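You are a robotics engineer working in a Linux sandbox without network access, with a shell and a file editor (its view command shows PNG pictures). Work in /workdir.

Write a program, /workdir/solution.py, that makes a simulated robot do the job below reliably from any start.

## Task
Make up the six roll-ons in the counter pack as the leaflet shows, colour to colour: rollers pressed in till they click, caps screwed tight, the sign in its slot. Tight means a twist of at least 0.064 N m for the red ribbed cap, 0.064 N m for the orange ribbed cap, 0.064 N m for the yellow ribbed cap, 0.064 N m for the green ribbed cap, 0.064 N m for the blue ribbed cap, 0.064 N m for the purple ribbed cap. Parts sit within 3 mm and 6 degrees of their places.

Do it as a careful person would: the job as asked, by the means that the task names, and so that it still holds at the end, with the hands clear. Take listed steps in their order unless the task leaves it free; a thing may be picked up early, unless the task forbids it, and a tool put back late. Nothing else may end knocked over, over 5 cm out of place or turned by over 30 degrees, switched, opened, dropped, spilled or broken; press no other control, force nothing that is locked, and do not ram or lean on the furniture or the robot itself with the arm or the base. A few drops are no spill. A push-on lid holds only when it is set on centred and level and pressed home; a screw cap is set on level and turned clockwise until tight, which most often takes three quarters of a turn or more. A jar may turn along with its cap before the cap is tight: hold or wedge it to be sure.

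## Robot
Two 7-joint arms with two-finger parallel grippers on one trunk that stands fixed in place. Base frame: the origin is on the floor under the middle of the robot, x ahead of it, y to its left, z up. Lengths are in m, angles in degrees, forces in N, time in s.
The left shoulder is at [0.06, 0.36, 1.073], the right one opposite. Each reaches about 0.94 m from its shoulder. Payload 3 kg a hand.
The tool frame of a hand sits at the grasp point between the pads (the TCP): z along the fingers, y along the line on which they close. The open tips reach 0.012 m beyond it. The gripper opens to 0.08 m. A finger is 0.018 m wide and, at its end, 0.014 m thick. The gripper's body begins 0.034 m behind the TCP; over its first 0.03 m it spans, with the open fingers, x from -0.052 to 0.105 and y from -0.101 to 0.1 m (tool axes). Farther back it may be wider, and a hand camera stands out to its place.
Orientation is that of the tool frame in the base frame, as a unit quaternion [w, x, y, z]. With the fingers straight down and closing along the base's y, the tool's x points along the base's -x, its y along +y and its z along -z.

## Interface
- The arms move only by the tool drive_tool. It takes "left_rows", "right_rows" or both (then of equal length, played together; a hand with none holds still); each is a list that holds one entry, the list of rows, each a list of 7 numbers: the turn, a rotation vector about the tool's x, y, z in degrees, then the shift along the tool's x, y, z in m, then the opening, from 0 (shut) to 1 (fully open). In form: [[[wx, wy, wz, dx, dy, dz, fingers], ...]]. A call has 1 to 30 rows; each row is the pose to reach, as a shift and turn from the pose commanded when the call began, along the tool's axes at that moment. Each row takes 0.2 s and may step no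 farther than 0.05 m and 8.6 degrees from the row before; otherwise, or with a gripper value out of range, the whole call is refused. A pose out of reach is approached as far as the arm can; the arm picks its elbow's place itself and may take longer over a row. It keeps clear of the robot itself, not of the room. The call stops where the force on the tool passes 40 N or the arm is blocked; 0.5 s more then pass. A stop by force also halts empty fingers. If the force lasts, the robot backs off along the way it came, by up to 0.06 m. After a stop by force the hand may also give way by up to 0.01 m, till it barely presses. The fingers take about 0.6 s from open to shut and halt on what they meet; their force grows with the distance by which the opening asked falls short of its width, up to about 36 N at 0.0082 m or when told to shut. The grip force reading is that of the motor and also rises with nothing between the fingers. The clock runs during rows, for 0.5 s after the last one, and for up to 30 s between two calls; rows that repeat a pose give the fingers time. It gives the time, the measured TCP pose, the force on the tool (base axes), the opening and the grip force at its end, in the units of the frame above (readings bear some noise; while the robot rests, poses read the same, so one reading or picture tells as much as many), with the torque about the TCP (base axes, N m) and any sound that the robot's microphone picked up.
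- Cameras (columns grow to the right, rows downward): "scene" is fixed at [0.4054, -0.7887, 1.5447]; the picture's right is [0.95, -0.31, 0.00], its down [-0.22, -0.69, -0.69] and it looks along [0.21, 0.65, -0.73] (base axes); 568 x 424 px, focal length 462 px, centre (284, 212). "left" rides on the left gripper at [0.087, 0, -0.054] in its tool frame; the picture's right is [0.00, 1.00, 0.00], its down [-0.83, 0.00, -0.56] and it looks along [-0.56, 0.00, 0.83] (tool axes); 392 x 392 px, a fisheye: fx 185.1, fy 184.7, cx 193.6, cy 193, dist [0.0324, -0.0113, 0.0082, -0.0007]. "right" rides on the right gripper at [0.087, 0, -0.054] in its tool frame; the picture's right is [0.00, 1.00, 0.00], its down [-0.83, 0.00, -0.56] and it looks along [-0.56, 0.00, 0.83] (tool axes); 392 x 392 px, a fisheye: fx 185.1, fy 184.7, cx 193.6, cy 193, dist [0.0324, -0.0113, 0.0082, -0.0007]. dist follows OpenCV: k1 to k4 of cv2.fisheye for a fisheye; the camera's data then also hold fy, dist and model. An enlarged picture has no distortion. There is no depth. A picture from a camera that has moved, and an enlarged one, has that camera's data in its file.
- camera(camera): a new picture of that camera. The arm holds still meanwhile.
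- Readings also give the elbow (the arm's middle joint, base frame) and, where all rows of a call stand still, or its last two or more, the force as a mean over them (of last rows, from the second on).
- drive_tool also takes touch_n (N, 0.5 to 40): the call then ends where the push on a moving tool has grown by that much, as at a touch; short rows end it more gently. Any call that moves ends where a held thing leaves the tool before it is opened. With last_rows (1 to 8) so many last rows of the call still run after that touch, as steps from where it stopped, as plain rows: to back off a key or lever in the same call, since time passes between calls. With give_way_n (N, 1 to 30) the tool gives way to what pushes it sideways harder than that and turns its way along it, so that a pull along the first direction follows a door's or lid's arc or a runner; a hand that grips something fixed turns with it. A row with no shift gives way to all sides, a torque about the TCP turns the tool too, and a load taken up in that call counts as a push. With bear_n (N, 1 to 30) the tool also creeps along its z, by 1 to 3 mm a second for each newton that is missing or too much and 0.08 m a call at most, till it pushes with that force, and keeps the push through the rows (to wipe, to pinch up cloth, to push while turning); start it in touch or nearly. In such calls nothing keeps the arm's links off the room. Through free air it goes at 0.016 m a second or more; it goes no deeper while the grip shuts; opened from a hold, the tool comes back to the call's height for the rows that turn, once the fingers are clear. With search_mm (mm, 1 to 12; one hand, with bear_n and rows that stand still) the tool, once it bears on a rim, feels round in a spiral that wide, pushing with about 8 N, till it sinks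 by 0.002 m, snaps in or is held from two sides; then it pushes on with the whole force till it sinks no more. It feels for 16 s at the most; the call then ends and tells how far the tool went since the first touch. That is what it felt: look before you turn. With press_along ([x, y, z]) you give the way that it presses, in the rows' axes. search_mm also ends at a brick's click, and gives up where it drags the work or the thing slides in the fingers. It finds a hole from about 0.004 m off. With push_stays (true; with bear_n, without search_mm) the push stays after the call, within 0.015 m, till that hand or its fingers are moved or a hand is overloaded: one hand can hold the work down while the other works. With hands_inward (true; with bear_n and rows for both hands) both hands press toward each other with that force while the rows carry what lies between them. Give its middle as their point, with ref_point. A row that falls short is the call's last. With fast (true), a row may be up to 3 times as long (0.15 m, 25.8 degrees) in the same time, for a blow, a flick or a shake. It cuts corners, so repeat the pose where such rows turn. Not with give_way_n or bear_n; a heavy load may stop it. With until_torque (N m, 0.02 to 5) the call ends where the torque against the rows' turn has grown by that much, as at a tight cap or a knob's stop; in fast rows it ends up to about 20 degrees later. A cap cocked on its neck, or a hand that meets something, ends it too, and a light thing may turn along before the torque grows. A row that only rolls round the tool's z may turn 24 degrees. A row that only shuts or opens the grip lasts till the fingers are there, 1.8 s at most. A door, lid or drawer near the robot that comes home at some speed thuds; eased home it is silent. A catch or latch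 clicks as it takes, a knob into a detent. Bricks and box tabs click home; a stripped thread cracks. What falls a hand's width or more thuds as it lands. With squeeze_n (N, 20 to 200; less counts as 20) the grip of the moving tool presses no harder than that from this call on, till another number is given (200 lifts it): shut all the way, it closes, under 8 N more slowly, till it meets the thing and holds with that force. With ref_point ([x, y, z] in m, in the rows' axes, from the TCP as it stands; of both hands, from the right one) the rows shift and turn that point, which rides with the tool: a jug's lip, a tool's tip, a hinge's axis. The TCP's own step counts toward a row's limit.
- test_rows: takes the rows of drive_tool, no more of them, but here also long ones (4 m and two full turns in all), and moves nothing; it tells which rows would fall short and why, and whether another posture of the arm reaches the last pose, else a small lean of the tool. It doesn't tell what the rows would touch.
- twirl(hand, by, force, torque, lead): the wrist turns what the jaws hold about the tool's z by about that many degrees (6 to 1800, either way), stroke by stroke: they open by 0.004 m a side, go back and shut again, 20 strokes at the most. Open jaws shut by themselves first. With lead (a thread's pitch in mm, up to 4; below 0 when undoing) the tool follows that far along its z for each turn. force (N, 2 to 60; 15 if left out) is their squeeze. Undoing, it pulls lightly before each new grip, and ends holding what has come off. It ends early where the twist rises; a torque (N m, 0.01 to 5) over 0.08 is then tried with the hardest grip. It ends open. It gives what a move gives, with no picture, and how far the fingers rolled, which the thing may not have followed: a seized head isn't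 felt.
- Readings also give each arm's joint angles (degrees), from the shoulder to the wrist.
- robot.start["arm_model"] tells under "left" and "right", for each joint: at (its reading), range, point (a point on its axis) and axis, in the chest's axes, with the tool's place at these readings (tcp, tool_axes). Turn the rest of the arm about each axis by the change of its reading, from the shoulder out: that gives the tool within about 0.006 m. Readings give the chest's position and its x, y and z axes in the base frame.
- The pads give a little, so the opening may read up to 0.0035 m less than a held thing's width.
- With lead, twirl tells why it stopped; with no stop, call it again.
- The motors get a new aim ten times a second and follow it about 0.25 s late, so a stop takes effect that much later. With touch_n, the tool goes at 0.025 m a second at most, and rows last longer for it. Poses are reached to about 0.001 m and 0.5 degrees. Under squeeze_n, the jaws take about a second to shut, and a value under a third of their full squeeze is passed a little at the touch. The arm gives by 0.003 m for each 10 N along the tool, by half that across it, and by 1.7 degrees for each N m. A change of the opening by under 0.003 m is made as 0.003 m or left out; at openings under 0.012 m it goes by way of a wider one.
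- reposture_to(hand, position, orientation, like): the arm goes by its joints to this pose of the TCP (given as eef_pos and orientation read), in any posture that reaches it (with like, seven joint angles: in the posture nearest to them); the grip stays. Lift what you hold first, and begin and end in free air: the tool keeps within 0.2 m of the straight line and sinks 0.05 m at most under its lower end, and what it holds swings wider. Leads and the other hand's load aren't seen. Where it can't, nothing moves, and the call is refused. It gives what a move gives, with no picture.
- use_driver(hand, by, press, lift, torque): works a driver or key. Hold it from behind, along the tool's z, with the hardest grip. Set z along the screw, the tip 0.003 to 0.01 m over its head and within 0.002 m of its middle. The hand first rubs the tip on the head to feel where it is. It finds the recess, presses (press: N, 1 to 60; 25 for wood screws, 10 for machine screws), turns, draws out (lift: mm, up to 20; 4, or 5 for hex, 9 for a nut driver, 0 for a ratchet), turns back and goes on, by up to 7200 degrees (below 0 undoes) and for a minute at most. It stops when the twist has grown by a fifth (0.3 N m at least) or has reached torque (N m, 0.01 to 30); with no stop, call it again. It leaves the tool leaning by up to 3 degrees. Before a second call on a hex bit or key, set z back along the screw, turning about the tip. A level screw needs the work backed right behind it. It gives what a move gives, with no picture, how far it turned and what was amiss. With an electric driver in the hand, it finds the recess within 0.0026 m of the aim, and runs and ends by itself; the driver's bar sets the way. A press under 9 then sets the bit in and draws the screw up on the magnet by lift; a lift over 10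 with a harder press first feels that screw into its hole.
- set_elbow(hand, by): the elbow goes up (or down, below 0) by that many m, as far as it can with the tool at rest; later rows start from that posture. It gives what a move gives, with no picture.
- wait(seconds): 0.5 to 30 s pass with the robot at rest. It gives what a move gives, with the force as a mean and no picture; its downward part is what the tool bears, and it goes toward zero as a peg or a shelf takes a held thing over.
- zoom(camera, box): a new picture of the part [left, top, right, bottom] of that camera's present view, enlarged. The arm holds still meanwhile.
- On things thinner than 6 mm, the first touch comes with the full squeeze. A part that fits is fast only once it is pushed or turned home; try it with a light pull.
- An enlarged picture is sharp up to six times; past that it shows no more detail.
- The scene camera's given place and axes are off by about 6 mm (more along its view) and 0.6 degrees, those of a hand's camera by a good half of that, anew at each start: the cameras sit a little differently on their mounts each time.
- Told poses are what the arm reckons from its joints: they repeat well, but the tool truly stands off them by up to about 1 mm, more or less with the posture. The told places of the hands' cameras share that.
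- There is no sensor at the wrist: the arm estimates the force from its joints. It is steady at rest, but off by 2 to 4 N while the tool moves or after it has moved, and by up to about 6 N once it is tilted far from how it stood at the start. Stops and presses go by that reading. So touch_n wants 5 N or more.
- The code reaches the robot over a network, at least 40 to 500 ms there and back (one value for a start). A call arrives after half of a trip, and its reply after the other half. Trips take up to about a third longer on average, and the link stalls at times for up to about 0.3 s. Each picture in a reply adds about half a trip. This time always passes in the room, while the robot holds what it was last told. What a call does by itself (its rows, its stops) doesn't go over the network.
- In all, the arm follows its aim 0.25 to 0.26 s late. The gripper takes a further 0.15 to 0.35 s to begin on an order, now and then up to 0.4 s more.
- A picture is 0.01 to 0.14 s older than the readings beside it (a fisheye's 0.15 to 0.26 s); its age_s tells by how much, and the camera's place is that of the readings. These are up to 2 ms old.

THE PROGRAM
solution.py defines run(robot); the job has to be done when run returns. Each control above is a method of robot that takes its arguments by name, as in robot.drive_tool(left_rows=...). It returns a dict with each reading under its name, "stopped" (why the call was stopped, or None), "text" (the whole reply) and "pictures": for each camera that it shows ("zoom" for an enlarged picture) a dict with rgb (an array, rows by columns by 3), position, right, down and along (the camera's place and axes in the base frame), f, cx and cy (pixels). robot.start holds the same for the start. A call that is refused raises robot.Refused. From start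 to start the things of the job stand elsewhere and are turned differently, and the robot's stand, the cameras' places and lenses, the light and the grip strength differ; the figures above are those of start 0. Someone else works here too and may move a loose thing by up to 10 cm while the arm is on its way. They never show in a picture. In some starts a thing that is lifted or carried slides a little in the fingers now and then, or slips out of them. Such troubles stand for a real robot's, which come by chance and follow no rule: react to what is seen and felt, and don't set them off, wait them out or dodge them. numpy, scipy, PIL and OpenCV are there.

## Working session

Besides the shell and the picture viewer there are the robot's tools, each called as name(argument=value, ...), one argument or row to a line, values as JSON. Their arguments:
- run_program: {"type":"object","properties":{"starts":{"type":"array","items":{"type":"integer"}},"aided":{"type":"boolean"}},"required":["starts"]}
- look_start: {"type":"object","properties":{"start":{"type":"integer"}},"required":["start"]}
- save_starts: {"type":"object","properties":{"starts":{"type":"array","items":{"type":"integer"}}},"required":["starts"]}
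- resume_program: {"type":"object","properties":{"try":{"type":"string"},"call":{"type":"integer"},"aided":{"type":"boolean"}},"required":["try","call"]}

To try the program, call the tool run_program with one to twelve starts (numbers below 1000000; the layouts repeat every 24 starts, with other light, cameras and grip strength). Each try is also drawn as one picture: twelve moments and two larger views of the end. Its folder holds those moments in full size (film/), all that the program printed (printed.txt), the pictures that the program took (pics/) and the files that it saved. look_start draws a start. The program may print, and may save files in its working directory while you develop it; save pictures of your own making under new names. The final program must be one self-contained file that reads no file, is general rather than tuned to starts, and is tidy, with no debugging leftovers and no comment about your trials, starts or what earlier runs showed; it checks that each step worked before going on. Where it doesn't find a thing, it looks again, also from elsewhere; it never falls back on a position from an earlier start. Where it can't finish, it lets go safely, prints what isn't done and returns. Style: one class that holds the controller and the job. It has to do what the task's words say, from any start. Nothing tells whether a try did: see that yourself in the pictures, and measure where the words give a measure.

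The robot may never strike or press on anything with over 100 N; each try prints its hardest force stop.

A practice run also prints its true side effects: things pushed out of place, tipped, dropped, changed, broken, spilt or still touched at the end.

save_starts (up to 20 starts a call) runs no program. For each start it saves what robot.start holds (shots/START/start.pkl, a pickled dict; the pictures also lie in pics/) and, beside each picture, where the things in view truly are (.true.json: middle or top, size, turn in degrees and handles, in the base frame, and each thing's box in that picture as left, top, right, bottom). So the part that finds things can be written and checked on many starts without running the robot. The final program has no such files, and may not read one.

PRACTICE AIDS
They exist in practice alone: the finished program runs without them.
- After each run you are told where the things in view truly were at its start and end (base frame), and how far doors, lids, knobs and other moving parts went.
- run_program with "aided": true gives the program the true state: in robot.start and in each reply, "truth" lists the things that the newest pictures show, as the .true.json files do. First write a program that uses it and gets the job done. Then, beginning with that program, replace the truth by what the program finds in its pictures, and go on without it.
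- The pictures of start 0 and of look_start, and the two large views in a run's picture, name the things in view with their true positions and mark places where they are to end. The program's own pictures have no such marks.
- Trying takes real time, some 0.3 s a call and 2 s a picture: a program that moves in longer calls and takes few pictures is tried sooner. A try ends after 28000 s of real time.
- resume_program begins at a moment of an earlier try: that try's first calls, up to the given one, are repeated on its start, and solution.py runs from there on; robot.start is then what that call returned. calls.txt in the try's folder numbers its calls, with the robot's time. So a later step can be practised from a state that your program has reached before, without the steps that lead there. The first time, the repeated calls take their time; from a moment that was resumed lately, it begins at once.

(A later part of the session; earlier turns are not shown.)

```bash
cd /workdir && cat src/3_plan.py
```

```text
def shoulder(hand):
    return SHOULDER * [1, SIDE[hand], 1]


def wrist(hand, pose):
    fingers = pose.axes[:, 2]
    back = pose.place - WRIST_BEHIND * fingers
    inward = shoulder(hand) - back
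    return back + WRIST_ASIDE * unit(inward - (inward @ fingers) * fingers)


def heading(vector):
    return np.degrees(np.arctan2(vector[1], vector[0]))


def wrapped(degrees):
    return (degrees + 180) % 360 - 180


def easy_yaw(hand, pose):
    """The tool's yaw at which the last joint stands in the middle of its range."""
    return heading(pose.place - shoulder(hand)) - 45 * SIDE[hand]


def attitude(hand, pose):
    """The tool's lean (a rotation vector) and its yaw, counted so that the wrist can turn from one to another."""
    (xx, xy, x), (yx, yy, y), (_, _, z) = pose.axes
    lean = np.array([y, -x, 0]) * np.arctan2(np.hypot(x, y), -z) / (np.hypot(x, y) + 1e-12)
    middle = easy_yaw(hand, pose)
    return lean, middle + wrapped(heading([yy - xx, -xy - yx]) - middle)


def ease(hand, pose):
    """How easily the arm takes a pose: 1 with room to spare, below 0 if it cannot."""
    spare = ARM_LENGTH - np.linalg.norm(wrist(hand, pose) - shoulder(hand))
    if spare < 0:
        return -1
    twist = abs(attitude(hand, pose)[1] - easy_yaw(hand, pose))
    return min(spare / 0.04, (WRIST_RANGE - twist) / 30, 1)


def shifted(pose, shift):
    return Record(place=pose.place + shift, axes=pose.axes)


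def at_least(pose, height):
    return shifted(pose, max(height - pose.place[2], 0) * UP)


def box_skin(middle, half, step):
    points = lattice(*[np.linspace(-size, size, 2 + int(2 * size / step)) for size in half])
    return middle + points[(abs(points) > np.array(half) - 1e-6).any(1)]


def skin(part):
    return SHAPES[part.kind].skin[::2] @ frame_about(part.axis).T + part.centre


def seated(pack, kind, hole):
    """A part as it sits in the finished pack."""
    centre = placed(pack, HOLES[hole]) + (SEAT[kind] - PACK_TOP) * UP
    return Record(kind=kind, colour=None if kind == "plug" else hole, centre=centre, axis=UP)


def tray_skin(tray, hand):
    rims = [border(*(TRAY_HALF - inset), 4 * MM) + height * UP
            for inset, height in ((0, TRAY_RIM), (4 * MM, TRAY_RIM), (0, TRAY_FLOOR - 2 * MM))]
    fittings = [box_skin([x, 0, (top + TRAY_FLOOR) / 2], [half_x, half_y, (top - TRAY_FLOOR) / 2], 6 * MM)
                for x, half_x, half_y, top in FITTINGS[hand]]
    return placed(tray, np.vstack(rims + fittings))


def obstacles(room, *left_out):
    """Points on everything that stands on the table, but for the things left out."""
    slope = np.array([[np.cos(np.radians(LEAFLET_SLOPE)), 0, np.sin(np.radians(LEAFLET_SLOPE))], [0, 1, 0]])
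    sheet = lattice(np.arange(0, 0.33, 0.012), np.linspace(-LEAFLET_HALF, LEAFLET_HALF, 36)) @ slope
    things = [(room.leaflet, placed(room.leaflet, sheet))]
    things += [(tray, tray_skin(tray, hand)) for hand, tray in room.trays.items()]
    things += [(room.pack, placed(room.pack, box_skin(-PACK_HALF[2] * UP, PACK_HALF, 7 * MM)))]
    things += [(room.pack, skin(seated(room.pack, kind, hole))) for kind, hole in room.done]
    things += [(part, skin(part)) for part in room.parts]
    if room.sign:
        things.append((room.sign, placed(room.sign, box_skin(0, SIGN_HALF, 6 * MM))))
    return np.vstack([points for thing, points in things if not any(thing is other for other in left_out)])


def box_distance(points, half):
    beyond = abs(points) - half
    return np.linalg.norm(np.maximum(beyond, 0), axis=-1) + np.minimum(beyond.max(-1), 0)


def floor_under(room, points):
    on_tray = [(abs(local(tray, points))[..., :2] < TRAY_HALF).all(-1) for tray in room.trays.values()]
    return np.where(np.any(on_tray, 0), TRAY_FLOOR, TABLE)


def headroom(room, pose, width):
    """Height of the hand's lowest corner above the table or tray beneath it."""
    corners = placed(pose, hand_corners(width))
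    return (corners[..., 2] - floor_under(room, corners)).min()


def clearance(hand, pose, width, points):
    """Distance of the hand and its wrist from the nearest of the points, up to 3 cm."""
    middles, halves, axes = hand_boxes(width)
    near = local(pose, points)
    near = near[(abs(near - [0.025, 0, -0.1]) < [0.115, 0.135, 0.145]).all(1)]
    from_hand = box_distance((near - middles[:, None]) @ axes, halves[:, None]).min(initial=0.03)
    return min(from_hand, np.linalg.norm(points - wrist(hand, pose), axis=1).min() - WRIST_RADIUS)


def in_hand(pose, part):
    """The part in the tool's frame, as the closing fingers centre and align it."""
    axis = part.axis @ pose.axes
    axis = unit(axis * ([0, 1, 0] if abs(axis[1]) > 0.7 else [1, 0, 1]))
    return Record(kind=part.kind, colour=part.colour, centre=local(pose, part.centre) * [1, 0, 1], axis=axis)


def in_room(pose, held):
    return Record(kind=held.kind, colour=held.colour, centre=placed(pose, held.centre), axis=pose.axes @ held.axis)


def load_points(pose, held):
    """Points on what a hand holds."""
    if held is None:
        return np.zeros((0, 3))
    return placed(pose, placed(held, box_skin(0, SIGN_HALF, 0.015)) if held.kind == "sign" else skin(held)[::3])


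def upright_pitch(held):
    """The tool's pitch at which a held part stands upright."""
    return np.degrees(np.arctan2(-held.axis[0], -held.axis[2]))


def carrying(held, axes, centre):
    """The tool's pose, with these axes, that brings a held part's middle to a place."""
    return Record(place=centre - axes @ held.centre, axes=axes)


def grasp_aims(part, ways):
    """(way, merit, axes, point between the pads) of the ways to take a part, whatever is around it.

    "direct" holds it from above, ready to go in; "hand over" holds its lower end crosswise
    for the other hand to take; "fetch" is any hold that will move it to a better place.
    """
    lean, along = np.degrees(np.arccos(np.clip(part.axis[2], -1, 1))), heading(part.axis)
    if "direct" in ways and lean < 40:
        tilt = turn("z", along) @ turn("y", lean) @ turn("z", -along)
        for yaw, pitch in lattice(range(0, 360, 15), (0, -12, 12, -24, 24) if part.kind == "bottle" else [0]):
            for rise in GRIP_ABOVE[part.kind]:
                yield "direct", -abs(pitch) / 15, tilt @ tool_axes(along + yaw, pitch), part.centre + rise * part.axis
    if "hand over" in ways and 40 <= lean < 140:
        for roll in (0, -10, 10):
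            point = part.centre - GRIP_BELOW[part.kind] * part.axis
            yield "hand over", -abs(roll) / 15, tool_axes(along, 90 - lean, roll), point
    if "fetch" in ways:
        middle = part.centre + (2 * MM if part.kind == "plug" else 0) * part.axis
        for yaw, pitch, roll in lattice(range(0, 360, 15), range(-50, 21, 10), (0, -12, 12)):
            axes = tool_axes(along + yaw, pitch, roll)
            skew = np.degrees(np.arcsin(min(abs(axes[:, 1] @ part.axis), 1)))
            merit = -abs(pitch) / 30 - abs(roll) / 15 - min(skew, 105 - skew) / 15
            aside = 5 * MM * unit(axes[:, 0] * (1 - UP))
            if part.kind == "bottle" and skew < 70:
                aside, merit = 0.016 * part.axis, merit - skew / 15
            for side in (0, -1, 1):
                yield "fetch", merit - 0.6 * abs(side), axes, middle + side * aside


def grasps(hand, part, room, ways):
    """The grasps of a part that the hand can make in these ways, best first."""
    if np.linalg.norm((part.centre - shoulder(hand))[:2]) > 0.91:
        return []
    points, own = obstacles(room, part), skin(part)
    points = points[np.linalg.norm(points - part.centre, axis=1) < 0.35]
    aims = [(way, merit, ease(hand, Record(place=point, axes=axes)), axes, point)
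            for way, merit, axes, point in grasp_aims(part, ways)]
    found = []
    for way, merit, comfort, axes, point in sorted(aims, key=lambda aim: -aim[1] - aim[2]):
        if comfort < 0.1 or (len(found) > 5 and merit + comfort < found[5].merit):
            continue
        span = 2 * abs((own - point) @ axes[:, 1]).max()
        for gap, rise in ((6 * MM, 0), (3.5 * MM, 0), (3.5 * MM, 2.5 * MM)):
            pose, width = Record(place=point, axes=axes), min(span + 2 * gap, FULL_OPENING)
            raised = max(2 * MM - headroom(room, pose, width), 0) + rise
            pose = shifted(pose, raised * UP)
            if local(pose, point)[2] > 9.6 * MM or clearance(hand, pose, width, own) < MM:
                continue
            room_left = min(clearance(hand, pose, width, points), 6 * MM)
            if room_left > 1.5 * MM:
                penalty = (6 * MM - room_left) / (1.5 * MM) + (gap < 6 * MM) / 2 + (rise > 0) / 2
                found.append(Record(hand=hand, way=way, part=part, pose=pose, width=width,
                                    held=in_hand(pose, part), merit=merit + comfort - penalty))
                found.sort(key=lambda grasp: -grasp.merit)
            if room_left == 6 * MM or room_left < -4 * MM:
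                break
    return found


def settings(hand, held, centre, pitch, room, points, width):
    """The poses, best first, from which the hand can set a held part at a place with this pitch."""
    found = []
    for yaw in range(0, 360, 10):
        pose = carrying(held, tool_axes(yaw, pitch), centre)
        merit = ease(hand, pose)
        if merit > 0.2 and headroom(room, pose, width) > MM:
            room_left = clearance(hand, pose, width, points)
            if room_left > 2 * MM:
                found.append((merit + min(room_left, 0.012) / 0.006, pose))
    return [pose for _, pose in sorted(found, key=lambda entry: -entry[0])]


def setting(hand, held, hole, room):
    """The hand's pose with a held part seated in a hole of the pack, or None if it cannot be."""
    goal, width = seated(room.pack, held.kind, hole), 2 * SHAPES[held.kind].radius + 8 * MM
    points = obstacles(Record(**{**vars(room), "done": [entry for entry in room.done if entry[1] != hole]}))
    return next(iter(settings(hand, held, goal.centre, upright_pitch(held), room, points, width)), None)


def taken_over(part):
    """How a part sits in the hand that took it from the other."""
    centre = GRIP_ABOVE[part.kind][0] * UP
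    return Record(kind=part.kind, colour=part.colour, centre=centre, axis=-UP)


def best_grasp(part, hole, room, fetch=True):
    """The best way to get a part into a hole or, failing that, to a better place."""
    options = []
    for hand in SIDE:
        found = grasps(hand, part, room, ["direct"])[:12]
        if setting(OTHER[hand], taken_over(part), hole, room):
            options += grasps(hand, part, room, ["hand over"])[:1]
        options += [next((grasp for grasp in found if setting(hand, grasp.held, hole, room)), None)]
    options = [grasp for grasp in options if grasp]
    if fetch and all(grasp.merit < -1.5 for grasp in options):
        options += [grasp for hand in SIDE for grasp in grasps(hand, part, room, ["fetch"])[:1]]
    return max(options, key=lambda grasp: grasp.merit - 2 * (grasp.way == "fetch"), default=None)


def sign_setting(held, pack, along, across, depth, slant):
    """The hand's pose with the sign's leading corner so deep in the slot.

    The sign is slanted in its plane about the point where its leading side passes the slot's mouth;
    along counts toward that end of the slot.
    """
    tilt = turn("y", held.end * slant)
    pivot = SLOT + [held.end * (SIGN_HALF[0] + along), across, 0]
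    middle = pivot + tilt @ [-held.end * SIGN_HALF[0], 0, SIGN_HALF[2] - depth]
    axes = pack.axes @ tilt @ held.axes.T
    return Record(place=placed(pack, middle) - axes @ held.place, axes=axes)


def sign_grasp(room):
    """The left hand's best hold on the top of the sign, near one end, from which it also reaches the slot."""
    options, points = [], obstacles(room, room.sign)
    for yaw, end, facing in lattice((0, 180), (1, -1), (1, -1)):
        pose = Record(place=placed(room.sign, np.array([0.03 * end, 0, SIGN_HALF[2] - 0.014])),
                      axes=room.sign.axes @ tool_axes(yaw))
        held = Record(kind="sign", colour=None, place=local(pose, room.sign.place), end=end * facing, home=pose,
                      axes=pose.axes.T @ room.sign.axes @ np.diag([facing, facing, 1]))
        stations = [pose] + [sign_setting(held, room.pack, 0, 0, 0, slant) for slant in (0, SIGN_SLANT)]
        merit = min(ease("left", station) for station in stations)
        if merit > 0.15 and clearance("left", pose, 0.016, points) > 4 * MM:
            options.append((merit + facing, held))
    return max(options, key=lambda option: option[0], default=(0, None))[1]


def resting_places(hand, held, start, room):
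    """Poses, nearest first, from which a held part can be left in the open, ready for either hand."""
    points = obstacles(room)
    spots = lattice(np.arange(room.front + 0.07, 0.8, 0.02), np.arange(-0.5, 0.55, 0.02), [TABLE])
    spots[:, 2] = floor_under(room, spots)
    space = KDTree(points[:, :2]).query(spots[:, :2])[0] - SHAPES[held.kind].half
    away = np.linalg.norm((spots - shoulder(hand))[:, :2], axis=1)
    cost = np.linalg.norm(spots - start, axis=1) + 8 * np.maximum(0.035 - space, 0) + 5 * np.maximum(away - 0.75, 0)
    upright = upright_pitch(held)
    pitches = [0] if abs(held.axis[1]) > 0.5 else sorted([upright, upright - 90, upright + 90], key=abs)[:2]
    for spot in spots[np.argsort(cost)[:25]]:
        for pitch in pitches:
            standing = pitch == upright and abs(held.axis[1]) < 0.5
            centre = spot + UP * (SHAPES[held.kind].half if standing else SHAPES[held.kind].radius)
            width = 2 * abs(skin(held)[:, 1]).max() + 0.012
            if -60 < pitch < 30:
                yield from settings(hand, held, centre, pitch, room, points, width)


def is_free(pose, half, shift, points):
    """Whether a level thing can slide by a shift without closing in on any of the points."""
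    points = local(pose, points[points[:, 2] < PACK_TOP])[:, :2]
    needed = np.minimum(box_distance(points, half) - MM, 0.012)
    steps = (shift @ pose.axes)[:2] * np.linspace(0, 1, 15)[1:, None, None]
    return (box_distance(points - steps, half) > needed).all()


def pack_shift(room):
    """The short, free slide after which the left hand reaches all of the pack, and the right hand most of it."""
    shifts = lattice(np.arange(-24, 7), np.arange(-20, 21), [0]) / 100
    spots = placed(room.pack, np.vstack([HOLES, SLOT])) + shifts[:, None]
    far = {hand: np.linalg.norm((spots - shoulder(hand))[..., :2], axis=-1) - UPRIGHT_REACH for hand in SIDE}
    cost = (np.linalg.norm(shifts, axis=1) + 30 * np.maximum(far["left"], 0).max(1)
            + 3 * np.maximum(far["right"][:, :6], 0).max(1))
    corners = placed(room.pack, lattice((-1, 1), (-1, 1), [0]) * PACK_HALF)
    cost[corners[:, 0].min() + shifts[:, 0] < room.front + 0.005] += 9
    points = obstacles(room, room.pack)
    return next(shift for shift in shifts[np.argsort(cost)] if is_free(room.pack, PACK_HALF[:2], shift, points))


def riders(room, side):
    """What stands on a tray."""
    things = [(part, part.centre) for part in room.parts] + ([(room.sign, room.sign.place)] if room.sign else [])
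    return [thing for thing, place in things if (abs(local(room.trays[side], place))[:2] < TRAY_HALF).all()]


def after_slide(room, side, shift):
    """The room as it will be once a tray has slid, and its parts in their old order."""
    moved = riders(room, side)
    parts = [Record(**{**vars(part), "centre": part.centre + shift * any(part is other for other in moved)})
             for part in room.parts]
    sign = shifted(room.sign, shift) if side == "left" and room.sign else room.sign
    trays = {**room.trays, side: shifted(room.trays[side], shift)}
    return Record(**{**vars(room), "parts": parts, "sign": sign, "trays": trays})


def tray_shifts(room, side):
    """Free slides of a tray: toward the robot, and to either side."""
    tray = room.trays[side]
    points = obstacles(room, tray, *riders(room, side))
    for choices in (lattice((-0.09, -0.07, -0.05), (0, 0.03, -0.03)), [(0, 0.04)], [(0, -0.04)]):
        shifts = [tray.axes @ [x, y, 0] for x, y in choices]
        yield from [shift for shift in shifts
                    if tray.place[0] + shift[0] > room.front + 0.07 and is_free(tray, TRAY_HALF, shift, points)][:1]


def pressing(pose, spots, shift, room, *moving):
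    """(hand, pose) that puts both open fingertips on a thing's top and can follow it through a slide."""
    options, fixed, points = [], obstacles(room, *moving), obstacles(room)
    for hand in SIDE:
        for x, y, top, yaw in spots:
            for way, pitch in lattice((0, 180), (0, -15, 15)):
                tool = Record(place=placed(pose, np.array([x, y, 0])) * (1 - UP) + (top + 0.019) * UP,
                              axes=tool_axes(heading(pose.axes[:, 0]) + yaw + way, pitch))
                merit = min(ease(hand, tool), ease(hand, shifted(tool, shift)))
                if merit > 0.2 and min(clearance(hand, tool, PRESS_WIDTH, points),
                                       clearance(hand, shifted(tool, shift), PRESS_WIDTH, fixed)) > 4 * MM:
                    options.append((merit - abs(pitch) / 15 - np.hypot(x, y) * 5, hand, tool))
    return max(options, key=lambda option: option[0], default=(0, None, None))[1:]


def unhidden(eye, points, parts):
    """Which points no part hides from the eye."""
    rays = points[:, None] + np.arange(0, 0.1, 0.004)[:, None] * unit(eye - points)[:, None]
    return np.all([part_distance(part, rays).min(1) > 1.5 * MM for part in parts] + [np.ones(len(points))], 0)


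def camera_pose(eye, point):
    """The tool's pose at which its camera looks from the eye straight at a point."""
    ray = unit(point - eye)
    axes = tool_axes(heading(ray), np.degrees(np.arccos(-ray[2])) - CAMERA_TILT)
    return Record(place=eye - axes @ CAMERA_PLACE, axes=axes)


def viewpoints(hand, point, distances, tilts, points):
    """Poses in free air from which the hand's camera looks at a point."""
    for yaw, tilt in lattice(range(0, 360, 20), tilts):
        for distance in distances:
            back = turn("z", yaw) @ turn("y", -tilt) @ UP
            pose = camera_pose(point + distance * back, point)
            if ease(hand, pose) > 0.25 and pose.place[2] > 0.85 and clearance(hand, pose, 0.08, points) > 0.02:
                yield Record(pose=pose, eye=point + distance * back, back=back, yaw=yaw, tilt=tilt)
                break


def spread_out(views, count):
    """So many of the views, as unlike in yaw and tilt as they can be."""
    marks = np.array([np.r_[unit(view.back[:2]), view.tilt / 45] for view in views])
    chosen = [0]
    for _ in range(count - 1):
        chosen.append(np.linalg.norm(marks[:, None] - marks[chosen], axis=-1).min(1).argmax())
    return [views[index] for index in chosen]


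def view_pair(hand, part, room, grasp):
    """Two clear views of a part from well apart; one shows an end of it, the last is near the grasp."""
    views = list(viewpoints(hand, part.centre, (0.24, 0.3), (15, 30, 45), obstacles(room)))
    others = [other for other in room.parts if 0 < np.linalg.norm(other.centre - part.centre) < 0.12]
    others += [seated(room.pack, *entry) for entry in room.done if entry[0] == "bottle"]
    marks = skin(part)[::5]
    for view in views:
        clear = unhidden(view.eye, marks, others)
        if room.sign:
            clear &= ~behind_sign(view.eye, marks, room.sign)
        to_top = marks + (view.eye - marks) * np.maximum(PACK_TOP - marks[:, 2:], 0) / (view.eye[2] - marks[:, 2:])
        clear &= box_distance(local(room.pack, to_top)[:, :2], PACK_HALF[:2]) > 2 * MM
        view.merit = 6 * clear.mean() - abs(attitude(hand, view.pose)[1] - attitude(hand, grasp)[1]) / 600
        view.end_on = min(abs(view.back @ part.axis), 0.6) * (part.kind == "cap")

    def merit(pair):
        first, last = pair
        apart = min(np.linalg.norm(first.back - last.back), 0.8)
        return first.merit + 1.5 * last.merit + 3 * apart + 3 * max(first.end_on, last.end_on)

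    return [view.pose for view in max(permutations(views, 2), key=merit, default=[])]


def meeting(room):
    """The poses of both hands for a hand-over, each leaning 45 degrees, at a low and open spot."""
    points = obstacles(room)
    spots = lattice(np.arange(room.front + 0.08, 0.76, 0.03), np.arange(-0.21, 0.22, 0.03), (0.83, 0.86, 0.89, 0.93))
    off_pack = box_distance(local(room.pack, spots)[:, :2], PACK_HALF[:2])
    cost = spots[:, 2] + 2 * np.maximum(0.04 - off_pack, 0) + 0.1 * np.linalg.norm(spots[:, :2] - [0.66, 0], axis=1)
    for spot in spots[np.argsort(cost)]:
        poses = {hand: Record(place=spot, axes=tool_axes(-90 * side, 45)) for hand, side in SIDE.items()}
        sweep = [(hand, shifted(pose, [0, SIDE[hand] * back, 0])) for hand, pose in poses.items()
                 for back in (0, 0.03, 0.06, 0.09)]
        if all(ease(hand, pose) > 0.3 and clearance(hand, pose, 0.04, points) > 0.02 for hand, pose in sweep):
            return poses


def route(hand, start, goal, step):
    """The poses on the straight way to a goal, the wrist turning the way that its range allows."""
    (lean, yaw), (last_lean, last_yaw) = attitude(hand, start), attitude(hand, goal)
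    degrees = abs(last_yaw - yaw) + 1.1 * np.degrees(np.linalg.norm(last_lean - lean))
    count = int(max(np.linalg.norm(goal.place - start.place) / step, degrees / 8.2)) + 1
    return [Record(place=start.place + share * (goal.place - start.place),
                   axes=Rotation.from_rotvec(lean + share * (last_lean - lean)).as_matrix()
                   @ tool_axes(yaw + share * (last_yaw - yaw)))
            for share in np.arange(1, count + 1) / count]
```

```bash
cd /workdir && sed -n 1,340p src/4_job.py
```

```text
class Job:
    """The controller and the job. A step that has not worked raises RuntimeError, and run() recovers."""

    def __init__(self, robot):
        self.robot, self.readings = robot, dict(robot.start)
        self.lens = {hand: robot.start["pictures"][hand] for hand in SIDE}
        self.aim = {hand: self.pose(hand) for hand in SIDE}
        self.width = dict.fromkeys(SIDE, FULL_OPENING)
        self.held = dict.fromkeys(SIDE)
        self.mount = {hand: np.zeros(6) for hand in SIDE}
        self.white = {hand: np.full(3, 190.0) for hand in SIDE}
        self.calibrated, self.room = False, None
        self.tray_homes = {}  # Where the trays stood that were slid aside.
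        self.done, self.fast = [], []  # (kind, hole) of the parts put in, and of those pressed or screwed home
        self.sign_in = False
        self.steps_left = 120

    # Moving

    def pose(self, hand):
        w, x, y, z = self.readings[f"{hand}_orientation"]
        return Record(place=np.array(self.readings[f"{hand}_eef_pos"]),
                      axes=Rotation.from_quat([x, y, z, w]).as_matrix())

    def opening(self, hand):
        return self.readings[f"{hand}_opening"]

    def drive(self, hand, poses, **options):
        """Plays poses as rows. Returns the reply to the last call."""
        for first in range(0, len(poses), 30):
            start, chunk = self.aim[hand], poses[first:first + 30]
            rows = [[*Rotation.from_matrix(start.axes.T @ pose.axes).as_rotvec(degrees=True),
                     *local(start, pose.place), self.width[hand] / FULL_OPENING] for pose in chunk]
            reply = self.robot.drive_tool(**{f"{hand}_rows": [np.round(rows, 6).tolist()]}, **options)
            self.readings.update(reply)
            astray = reply["stopped"] or "out of reach" in reply["text"]
            self.aim[hand] = self.pose(hand) if astray or "bear_n" in options else chunk[-1]
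            if astray:
                break
        for side, held in self.held.items():
            if held and self.opening(side) < held.grip / 2:
                self.held[side] = None
                raise RuntimeError(f"the {held.kind} slipped out of the fingers")
        return reply

    def go(self, hand, goal, step=0.04, linger=0):
        """Moves straight through free air; with linger, stays that many rows for the arm to come to rest."""
        reply = self.drive(hand, route(hand, self.aim[hand], goal, step) + [goal] * linger)
        if linger:
            self.aim[hand] = self.pose(hand)
        if reply["stopped"] or np.linalg.norm(self.pose(hand).place - goal.place) > 0.02:
            raise RuntimeError(f"the {hand} hand did not get there ({reply['stopped'] or 'out of reach'})")

    def arrive(self, hand, goal, step=0.02):
        """Moves, comes to rest and takes out what error is left."""
        for _ in range(3):
            self.go(hand, goal, step, linger=6)
            pose = self.pose(hand)
            error, twist = np.linalg.norm(pose.place - goal.place), abs(pose.axes - goal.axes).max()
            if error < 0.25 * MM and twist < 0.004:
                return
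        if error > 2 * MM:
            raise RuntimeError(f"the {hand} hand did not settle")

    def touch(self, hand, goal, force=7):
        """Moves slowly until something is felt. Returns how far short of the goal the hand is."""
        self.drive(hand, route(hand, self.aim[hand], goal, 3 * MM), touch_n=force)
        return np.linalg.norm(self.pose(hand).place - goal.place)

    def bear(self, hand, force, still, poses=(), **options):
        """Presses along the fingers, at rest for some rows and then through the poses, and eases off again.

        Returns what was heard.
        """
        reply = self.drive(hand, [self.aim[hand]] * still + list(poses), bear_n=force, **options)
        if not reply["stopped"]:
            fingers = self.aim[hand].axes[:, 2]
            push = min(-fingers @ self.readings[f"{hand}_force"], force)
            self.drive(hand, [shifted(self.aim[hand], -GIVE * max(push, 0) * fingers)] * 5)
            self.aim[hand] = self.pose(hand)
        return reply.get("heard") or ""

    def grip(self, hand, width):
        self.width[hand] = min(width, FULL_OPENING)
        self.drive(hand, [self.aim[hand]])
        return self.opening(hand)

    def rise(self, hand, height):
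        if height > self.aim[hand].place[2] + MM:
            self.go(hand, at_least(self.aim[hand], height), 0.025)

    def cruise_height(self, hand, goal):
        """The least height that the hand must keep for it and its load to clear everything on the way."""
        start, held, points = self.aim[hand], self.held[hand], obstacles(self.room)
        tree = KDTree(points)

        def is_clear(pose):
            if headroom(self.room, pose, FULL_OPENING) < 0.02 or clearance(hand, pose, FULL_OPENING, points) < 0.015:
                return False
            load = load_points(pose, held)
            return not len(load) or (load[:, 2].min() > TRAY_RIM + 0.012 and tree.query(load)[0].min() > 0.012)

        for height in np.arange(0.785, 1.05, 0.015):
            first, last = at_least(start, height), at_least(goal, height)
            if all(map(is_clear, [first] + route(hand, first, last, 0.02))):
                break
        return height

    def travel(self, hand, goal, width=None, linger=0):
        """Goes up, across and down to a goal, and sets the opening on the way."""
        height = self.cruise_height(hand, goal)
        self.rise(hand, height)
        self.width[hand] = self.width[hand] if width is None else width
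        if height > goal.place[2]:
            self.go(hand, at_least(goal, height))
        self.go(hand, goal, 0.025 if height > goal.place[2] else 0.04, linger)

    def park(self, hand):
        """Takes an empty hand off the table and gives its arm the usual posture."""
        goal = Record(place=PARK * [1, SIDE[hand], 1], axes=tool_axes(-45 * SIDE[hand]))
        if np.linalg.norm(self.aim[hand].place - goal.place) > 0.03:
            self.rise(hand, 0.97)
            self.drive(hand, route(hand, self.aim[hand], goal, 0.048))
        if self.wound_up(hand, 25) or np.linalg.norm(self.aim[hand].place - goal.place) > 0.03:
            x, y, z, w = Rotation.from_matrix(goal.axes).as_quat()
            self.readings.update(self.robot.reposture_to(hand=hand, position=goal.place.tolist(),
                                                         orientation=[w, x, y, z], like=PARK_JOINTS))
            self.aim[hand] = self.pose(hand)

    def wound_up(self, hand, degrees):
        """Whether the upper arm has turned that far about itself."""
        return abs(self.readings[f"{hand}_joint angles"][2]) > degrees

    def take_turn(self, hand):
        """Clears the table of the other arm."""
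        self.park(OTHER[hand])
        if self.wound_up(hand, 70) and not self.held[hand]:
            self.park(hand)

    # Looking

    def look(self, hand, point, half):
        """An enlarged picture of what lies within half a width of a point."""
        tool, lens = self.pose(hand), self.lens[hand]
        ray = (local(tool, point) - CAMERA_PLACE) @ CAMERA_AXES
        aside = np.hypot(*ray[:2]) + 1e-9
        middle = [lens["cx"], lens["cy"]] + lens["f"] * np.arctan2(aside, ray[2]) * ray[:2] / aside
        span = lens["f"] * half / np.linalg.norm(ray)
        box = np.clip(np.r_[middle - span, middle + span], 0, len(lens["rgb"]))
        picture = self.robot.zoom(camera=hand, box=np.rint(box).astype(int).tolist())["pictures"]["zoom"]
        axes = Rotation.from_matrix(np.column_stack([picture[name] for name in ("right", "down", "along")])).as_matrix()
        shot = Record(hand=hand, rgb=np.asarray(picture["rgb"]), told_eye=np.array(picture["position"]), told_axes=axes,
                      f=picture["f"], centre=np.array([picture["cx"], picture["cy"]]), tool=tool,
                      scale=picture["f"] / np.linalg.norm(ray), width=self.opening(hand))
        develop(shot, self.mount[hand], self.white[hand])
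        return shot

    def in_pack(self):
        return [seated(self.room.pack, kind, hole) for kind, hole in self.done]

    def survey(self):
        """Looks over the whole table with both hands and finds everything on it."""
        shots, eyes = [], SURVEY_EYES + np.random.default_rng(self.steps_left).uniform(-0.015, 0.015, (4, 3))
        for hand, side in SIDE.items():
            self.take_turn(hand)
            self.rise(hand, 1.0)
            self.width[hand] = FULL_OPENING
            for eye in eyes:
                self.go(hand, camera_pose(eye * [1, side, 1], SURVEY_AIM * [1, side, 1]), linger=8)
                shots += [self.look(hand, tile * [1, side, 1], 0.14) for tile in SURVEY_TILES]
        pack = find_pack(shots)
        if pack is None:
            raise RuntimeError("the pack was not found")
        if not self.calibrated:
            pack = self.calibrate(pack, shots)
        room, near = find_furniture(shots), showing(shots, pack.place)
        room.done, room.pack = self.done, pack
        for _ in range(2):
            room.pack = fit_pack(room.pack, near, [seated(room.pack, *entry) for entry in self.done])[0]
        upright = slotted_sign(room.pack) if self.sign_in else upright_sign(room.trays["left"])
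        room.sign = find_sign(showing(shots, upright.place), upright)
        for kind, hole in list(self.done):
            if kind != "plug" and presence(near, room, kind, hole) < 0.45:
                self.forget(kind, hole)
        wanted = [(kind, None if kind == "plug" else hole) for kind in SHAPES for hole in range(6)
                  if (kind, hole) not in self.done]
        room.parts = find_loose(shots, room, wanted)
        self.room = room

    def forget(self, kind, hole):
        """Notes that a part is not in its place, nor anything above it."""
        for entries in (self.done, self.fast):
            entries[:] = [entry for entry in entries if entry[1] != hole or SEAT[entry[0]] < SEAT[kind]]

    def calibrate(self, pack, survey):
        """Finds each camera's white and its true place on the hand from views of the pack."""
        room = find_furniture(survey)
        room.pack, room.done, room.parts = pack, [], []
        room.sign = upright_sign(room.trays["left"])
        self.room = room
        for hand in ("right", "left"):
            self.take_turn(hand)
            views = list(viewpoints(hand, pack.place, (0.18, 0.22, 0.27, 0.33), (10, 34, 55), obstacles(room)))
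            shots = []
            for view in sorted(spread_out(views, 8), key=lambda view: attitude(hand, view.pose)[1]):
                self.travel(hand, view.pose, linger=8)
                shots.append(self.look(hand, pack.place, 0.11))
            blank = placed(pack, lattice([-0.031, 0.031], [-0.04, -0.01, 0.02], [0]))
            tones = np.vstack([lookup(shot, shot.rgb.astype(float), blank, np.nan) for shot in shots])
            self.white[hand] = np.nanmedian(tones, 0) / CREAM
            afar = [shot for shot in survey if shot.hand == hand]
            for shot in shots + afar:
                develop(shot, self.mount[hand], self.white[hand])
            pack, mount, quality = fit_pack(pack, shots + showing(afar, pack.place), [], self.mount[hand])
            if np.sort(quality[:len(shots)])[1] < 0.5:
                raise RuntimeError("the views of the pack disagree")
            self.mount[hand] = mount
            for shot in afar:
                develop(shot, mount, self.white[hand])
        self.calibrated = True
        return level_pose(*pack.place[:2], pack.yaw, PACK_TOP)

    def sight_pack(self, hand, above):
        """Goes to a pose above the pack and corrects the pack's pose. Returns whether it is much the same."""
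        self.travel(hand, above, linger=8)
        held, old = self.held[hand], self.room.pack
        hiding = self.in_pack() + ([in_room(self.pose(hand), held)] if held and held.kind != "sign" else [])
        pack, _, quality = fit_pack(old, [self.look(hand, old.place, 0.11)], hiding)
        if quality[0] < 0.5:
            pack = self.seek_pack(hand)
        self.room.pack = pack
        return np.linalg.norm(ring_rims(pack) - ring_rims(old), axis=-1).max() < 0.012

    def seek_pack(self, hand):
        """Finds the pack from higher up, somewhere near where it was."""
        place, shots = self.room.pack.place, []
        views = viewpoints(hand, place, (0.3, 0.36), (15, 30), obstacles(self.room))
        views = sorted(views, key=lambda view: abs(attitude(hand, view.pose)[1] - attitude(hand, self.aim[hand])[1]))
        for view in views[:8:7]:
            self.rise(hand, view.pose.place[2])
            self.go(hand, view.pose, linger=8)
            shots.append(self.look(hand, place, 0.18))
        pack = find_pack(shots)
        if pack is not None:
            for _ in range(2):
                pack, _, quality = fit_pack(pack, shots, [seated(pack, *entry) for entry in self.done])
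            if quality.max() > 0.5:
                return pack
        raise RuntimeError("the pack is not where it was")

    def hover(self, hand, pose_for):
        """Stops above the pack until it is seen where it is expected. Returns the pose for the work there."""
        for _ in range(3):
            pose = pose_for()
            if pose is None or ease(hand, pose) < 0.05:
                raise RuntimeError("the pack is out of reach")
            if self.sight_pack(hand, at_least(shifted(pose, 0.05 * UP), 0.885)):
                return pose
        raise RuntimeError("the pack keeps moving")

    def inspect(self, grasp):
        """Takes a close look at the part that is to be grasped and returns it as it is found."""
        hand, part, room, shots = grasp.hand, grasp.part, self.room, []
        self.take_turn(hand)
        for pose in view_pair(hand, part, room, grasp.pose):
            self.travel(hand, pose, FULL_OPENING, linger=8)
            shots.append(self.look(hand, part.centre, SHAPES[part.kind].half + 0.035))
        others = [other for other in room.parts if other is not part]
        found = [fit for fit in find_parts(part.kind, part.colour, shots, room)
                 if fit.quality > 0.4 and all(part_distance(other, fit.centre) > 0 for other in others)]
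        if not found:
            raise RuntimeError(f"the {part.kind} is not where it was")
        fit = max(found, key=lambda fit: fit.quality - 10 * np.linalg.norm(fit.centre - part.centre))
        room.parts = others + [fit]
        return fit

    # Handling

    def pick(self, grasp):
        hand, part = grasp.hand, grasp.part
        self.take_turn(hand)
        above = shifted(grasp.pose, max(skin(part)[:, 2].max() + 0.025 - grasp.pose.place[2], 0.03) * UP)
        self.travel(hand, above, grasp.width)
        self.arrive(hand, above)
        shot = self.look(hand, part.centre, SHAPES[part.kind].half + 0.015)
        core = SHAPES[part.kind].core @ frame_about(part.axis).T + part.centre
        if in_view(shot, core, self.room.sign).mean() > 0.6 and coverage([shot], label_of(part), core, self.room.sign) < 0.3:
            raise RuntimeError(f"the {part.kind} has moved")
        if self.touch(hand, grasp.pose, 8) > 4 * MM:
            raise RuntimeError(f"the fingers met something beside the {part.kind}")
        self.room.parts = [other for other in self.room.parts if other is not part]
        self.close_on(hand, grasp.held, *OPENINGS[part.kind][grasp.way])
        self.rise(hand, above.place[2])

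    def close_on(self, hand, held, least, most):
        """Shuts the fingers on a thing and checks its width."""
        width = self.width[hand]
        opening = self.grip(hand, 0)
        if not least * MM < opening < most * MM:
            self.grip(hand, width)
            raise RuntimeError(f"the grip on the {held.kind} reads {opening / MM:.1f} mm")
        self.held[hand] = Record(**{**vars(held), "grip": opening})

    def release(self, hand, gap=4 * MM):
        """Opens the fingers by a gap on each side and lets the thing come to rest between them."""
        self.held[hand] = None
        self.grip(hand, self.opening(hand) + 2 * gap + MM)
        self.drive(hand, [self.aim[hand]] * 7)

    def hand_over(self, giver):
        """The other hand takes the held part by its top."""
        taker, held, poses = OTHER[giver], self.held[giver], meeting(self.room)
        aside = {hand: np.array([0, 0.11 * side, 0]) for hand, side in SIDE.items()}
        self.travel(giver, shifted(poses[giver], aside[giver]))
        self.travel(taker, shifted(poses[taker], aside[taker]), 2 * SHAPES[held.kind].radius + 0.012)
        self.arrive(giver, poses[giver], 0.03)
        taken = taken_over(held)
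        goal = carrying(taken, poses[taker].axes, placed(self.pose(giver), held.centre))
        ready = shifted(goal, -0.035 * goal.axes[:, 2])
        try:
            self.arrive(taker, ready, 0.03)
            if self.touch(taker, goal) > 4 * MM:
                raise RuntimeError("the hands met")
            self.close_on(taker, taken, *OPENINGS[held.kind]["direct"])
            self.release(giver, 5 * MM)
        finally:
            leaving = giver if self.held[taker] else taker
            back = shifted(self.aim[leaving], -0.05 * self.aim[leaving].axes[:, 2])
            self.go(leaving, back, 0.015)
            self.go(leaving, shifted(back, aside[leaving]))
            self.park(leaving)
        return taker

    def hole_for(self, part):
        if part.kind != "plug":
            return part.colour
        holes = [hole for hole in range(6) if ("plug", hole) not in self.done]
        return min(holes, key=lambda hole: placed(self.room.pack, HOLES[hole])[1], default=0)
```

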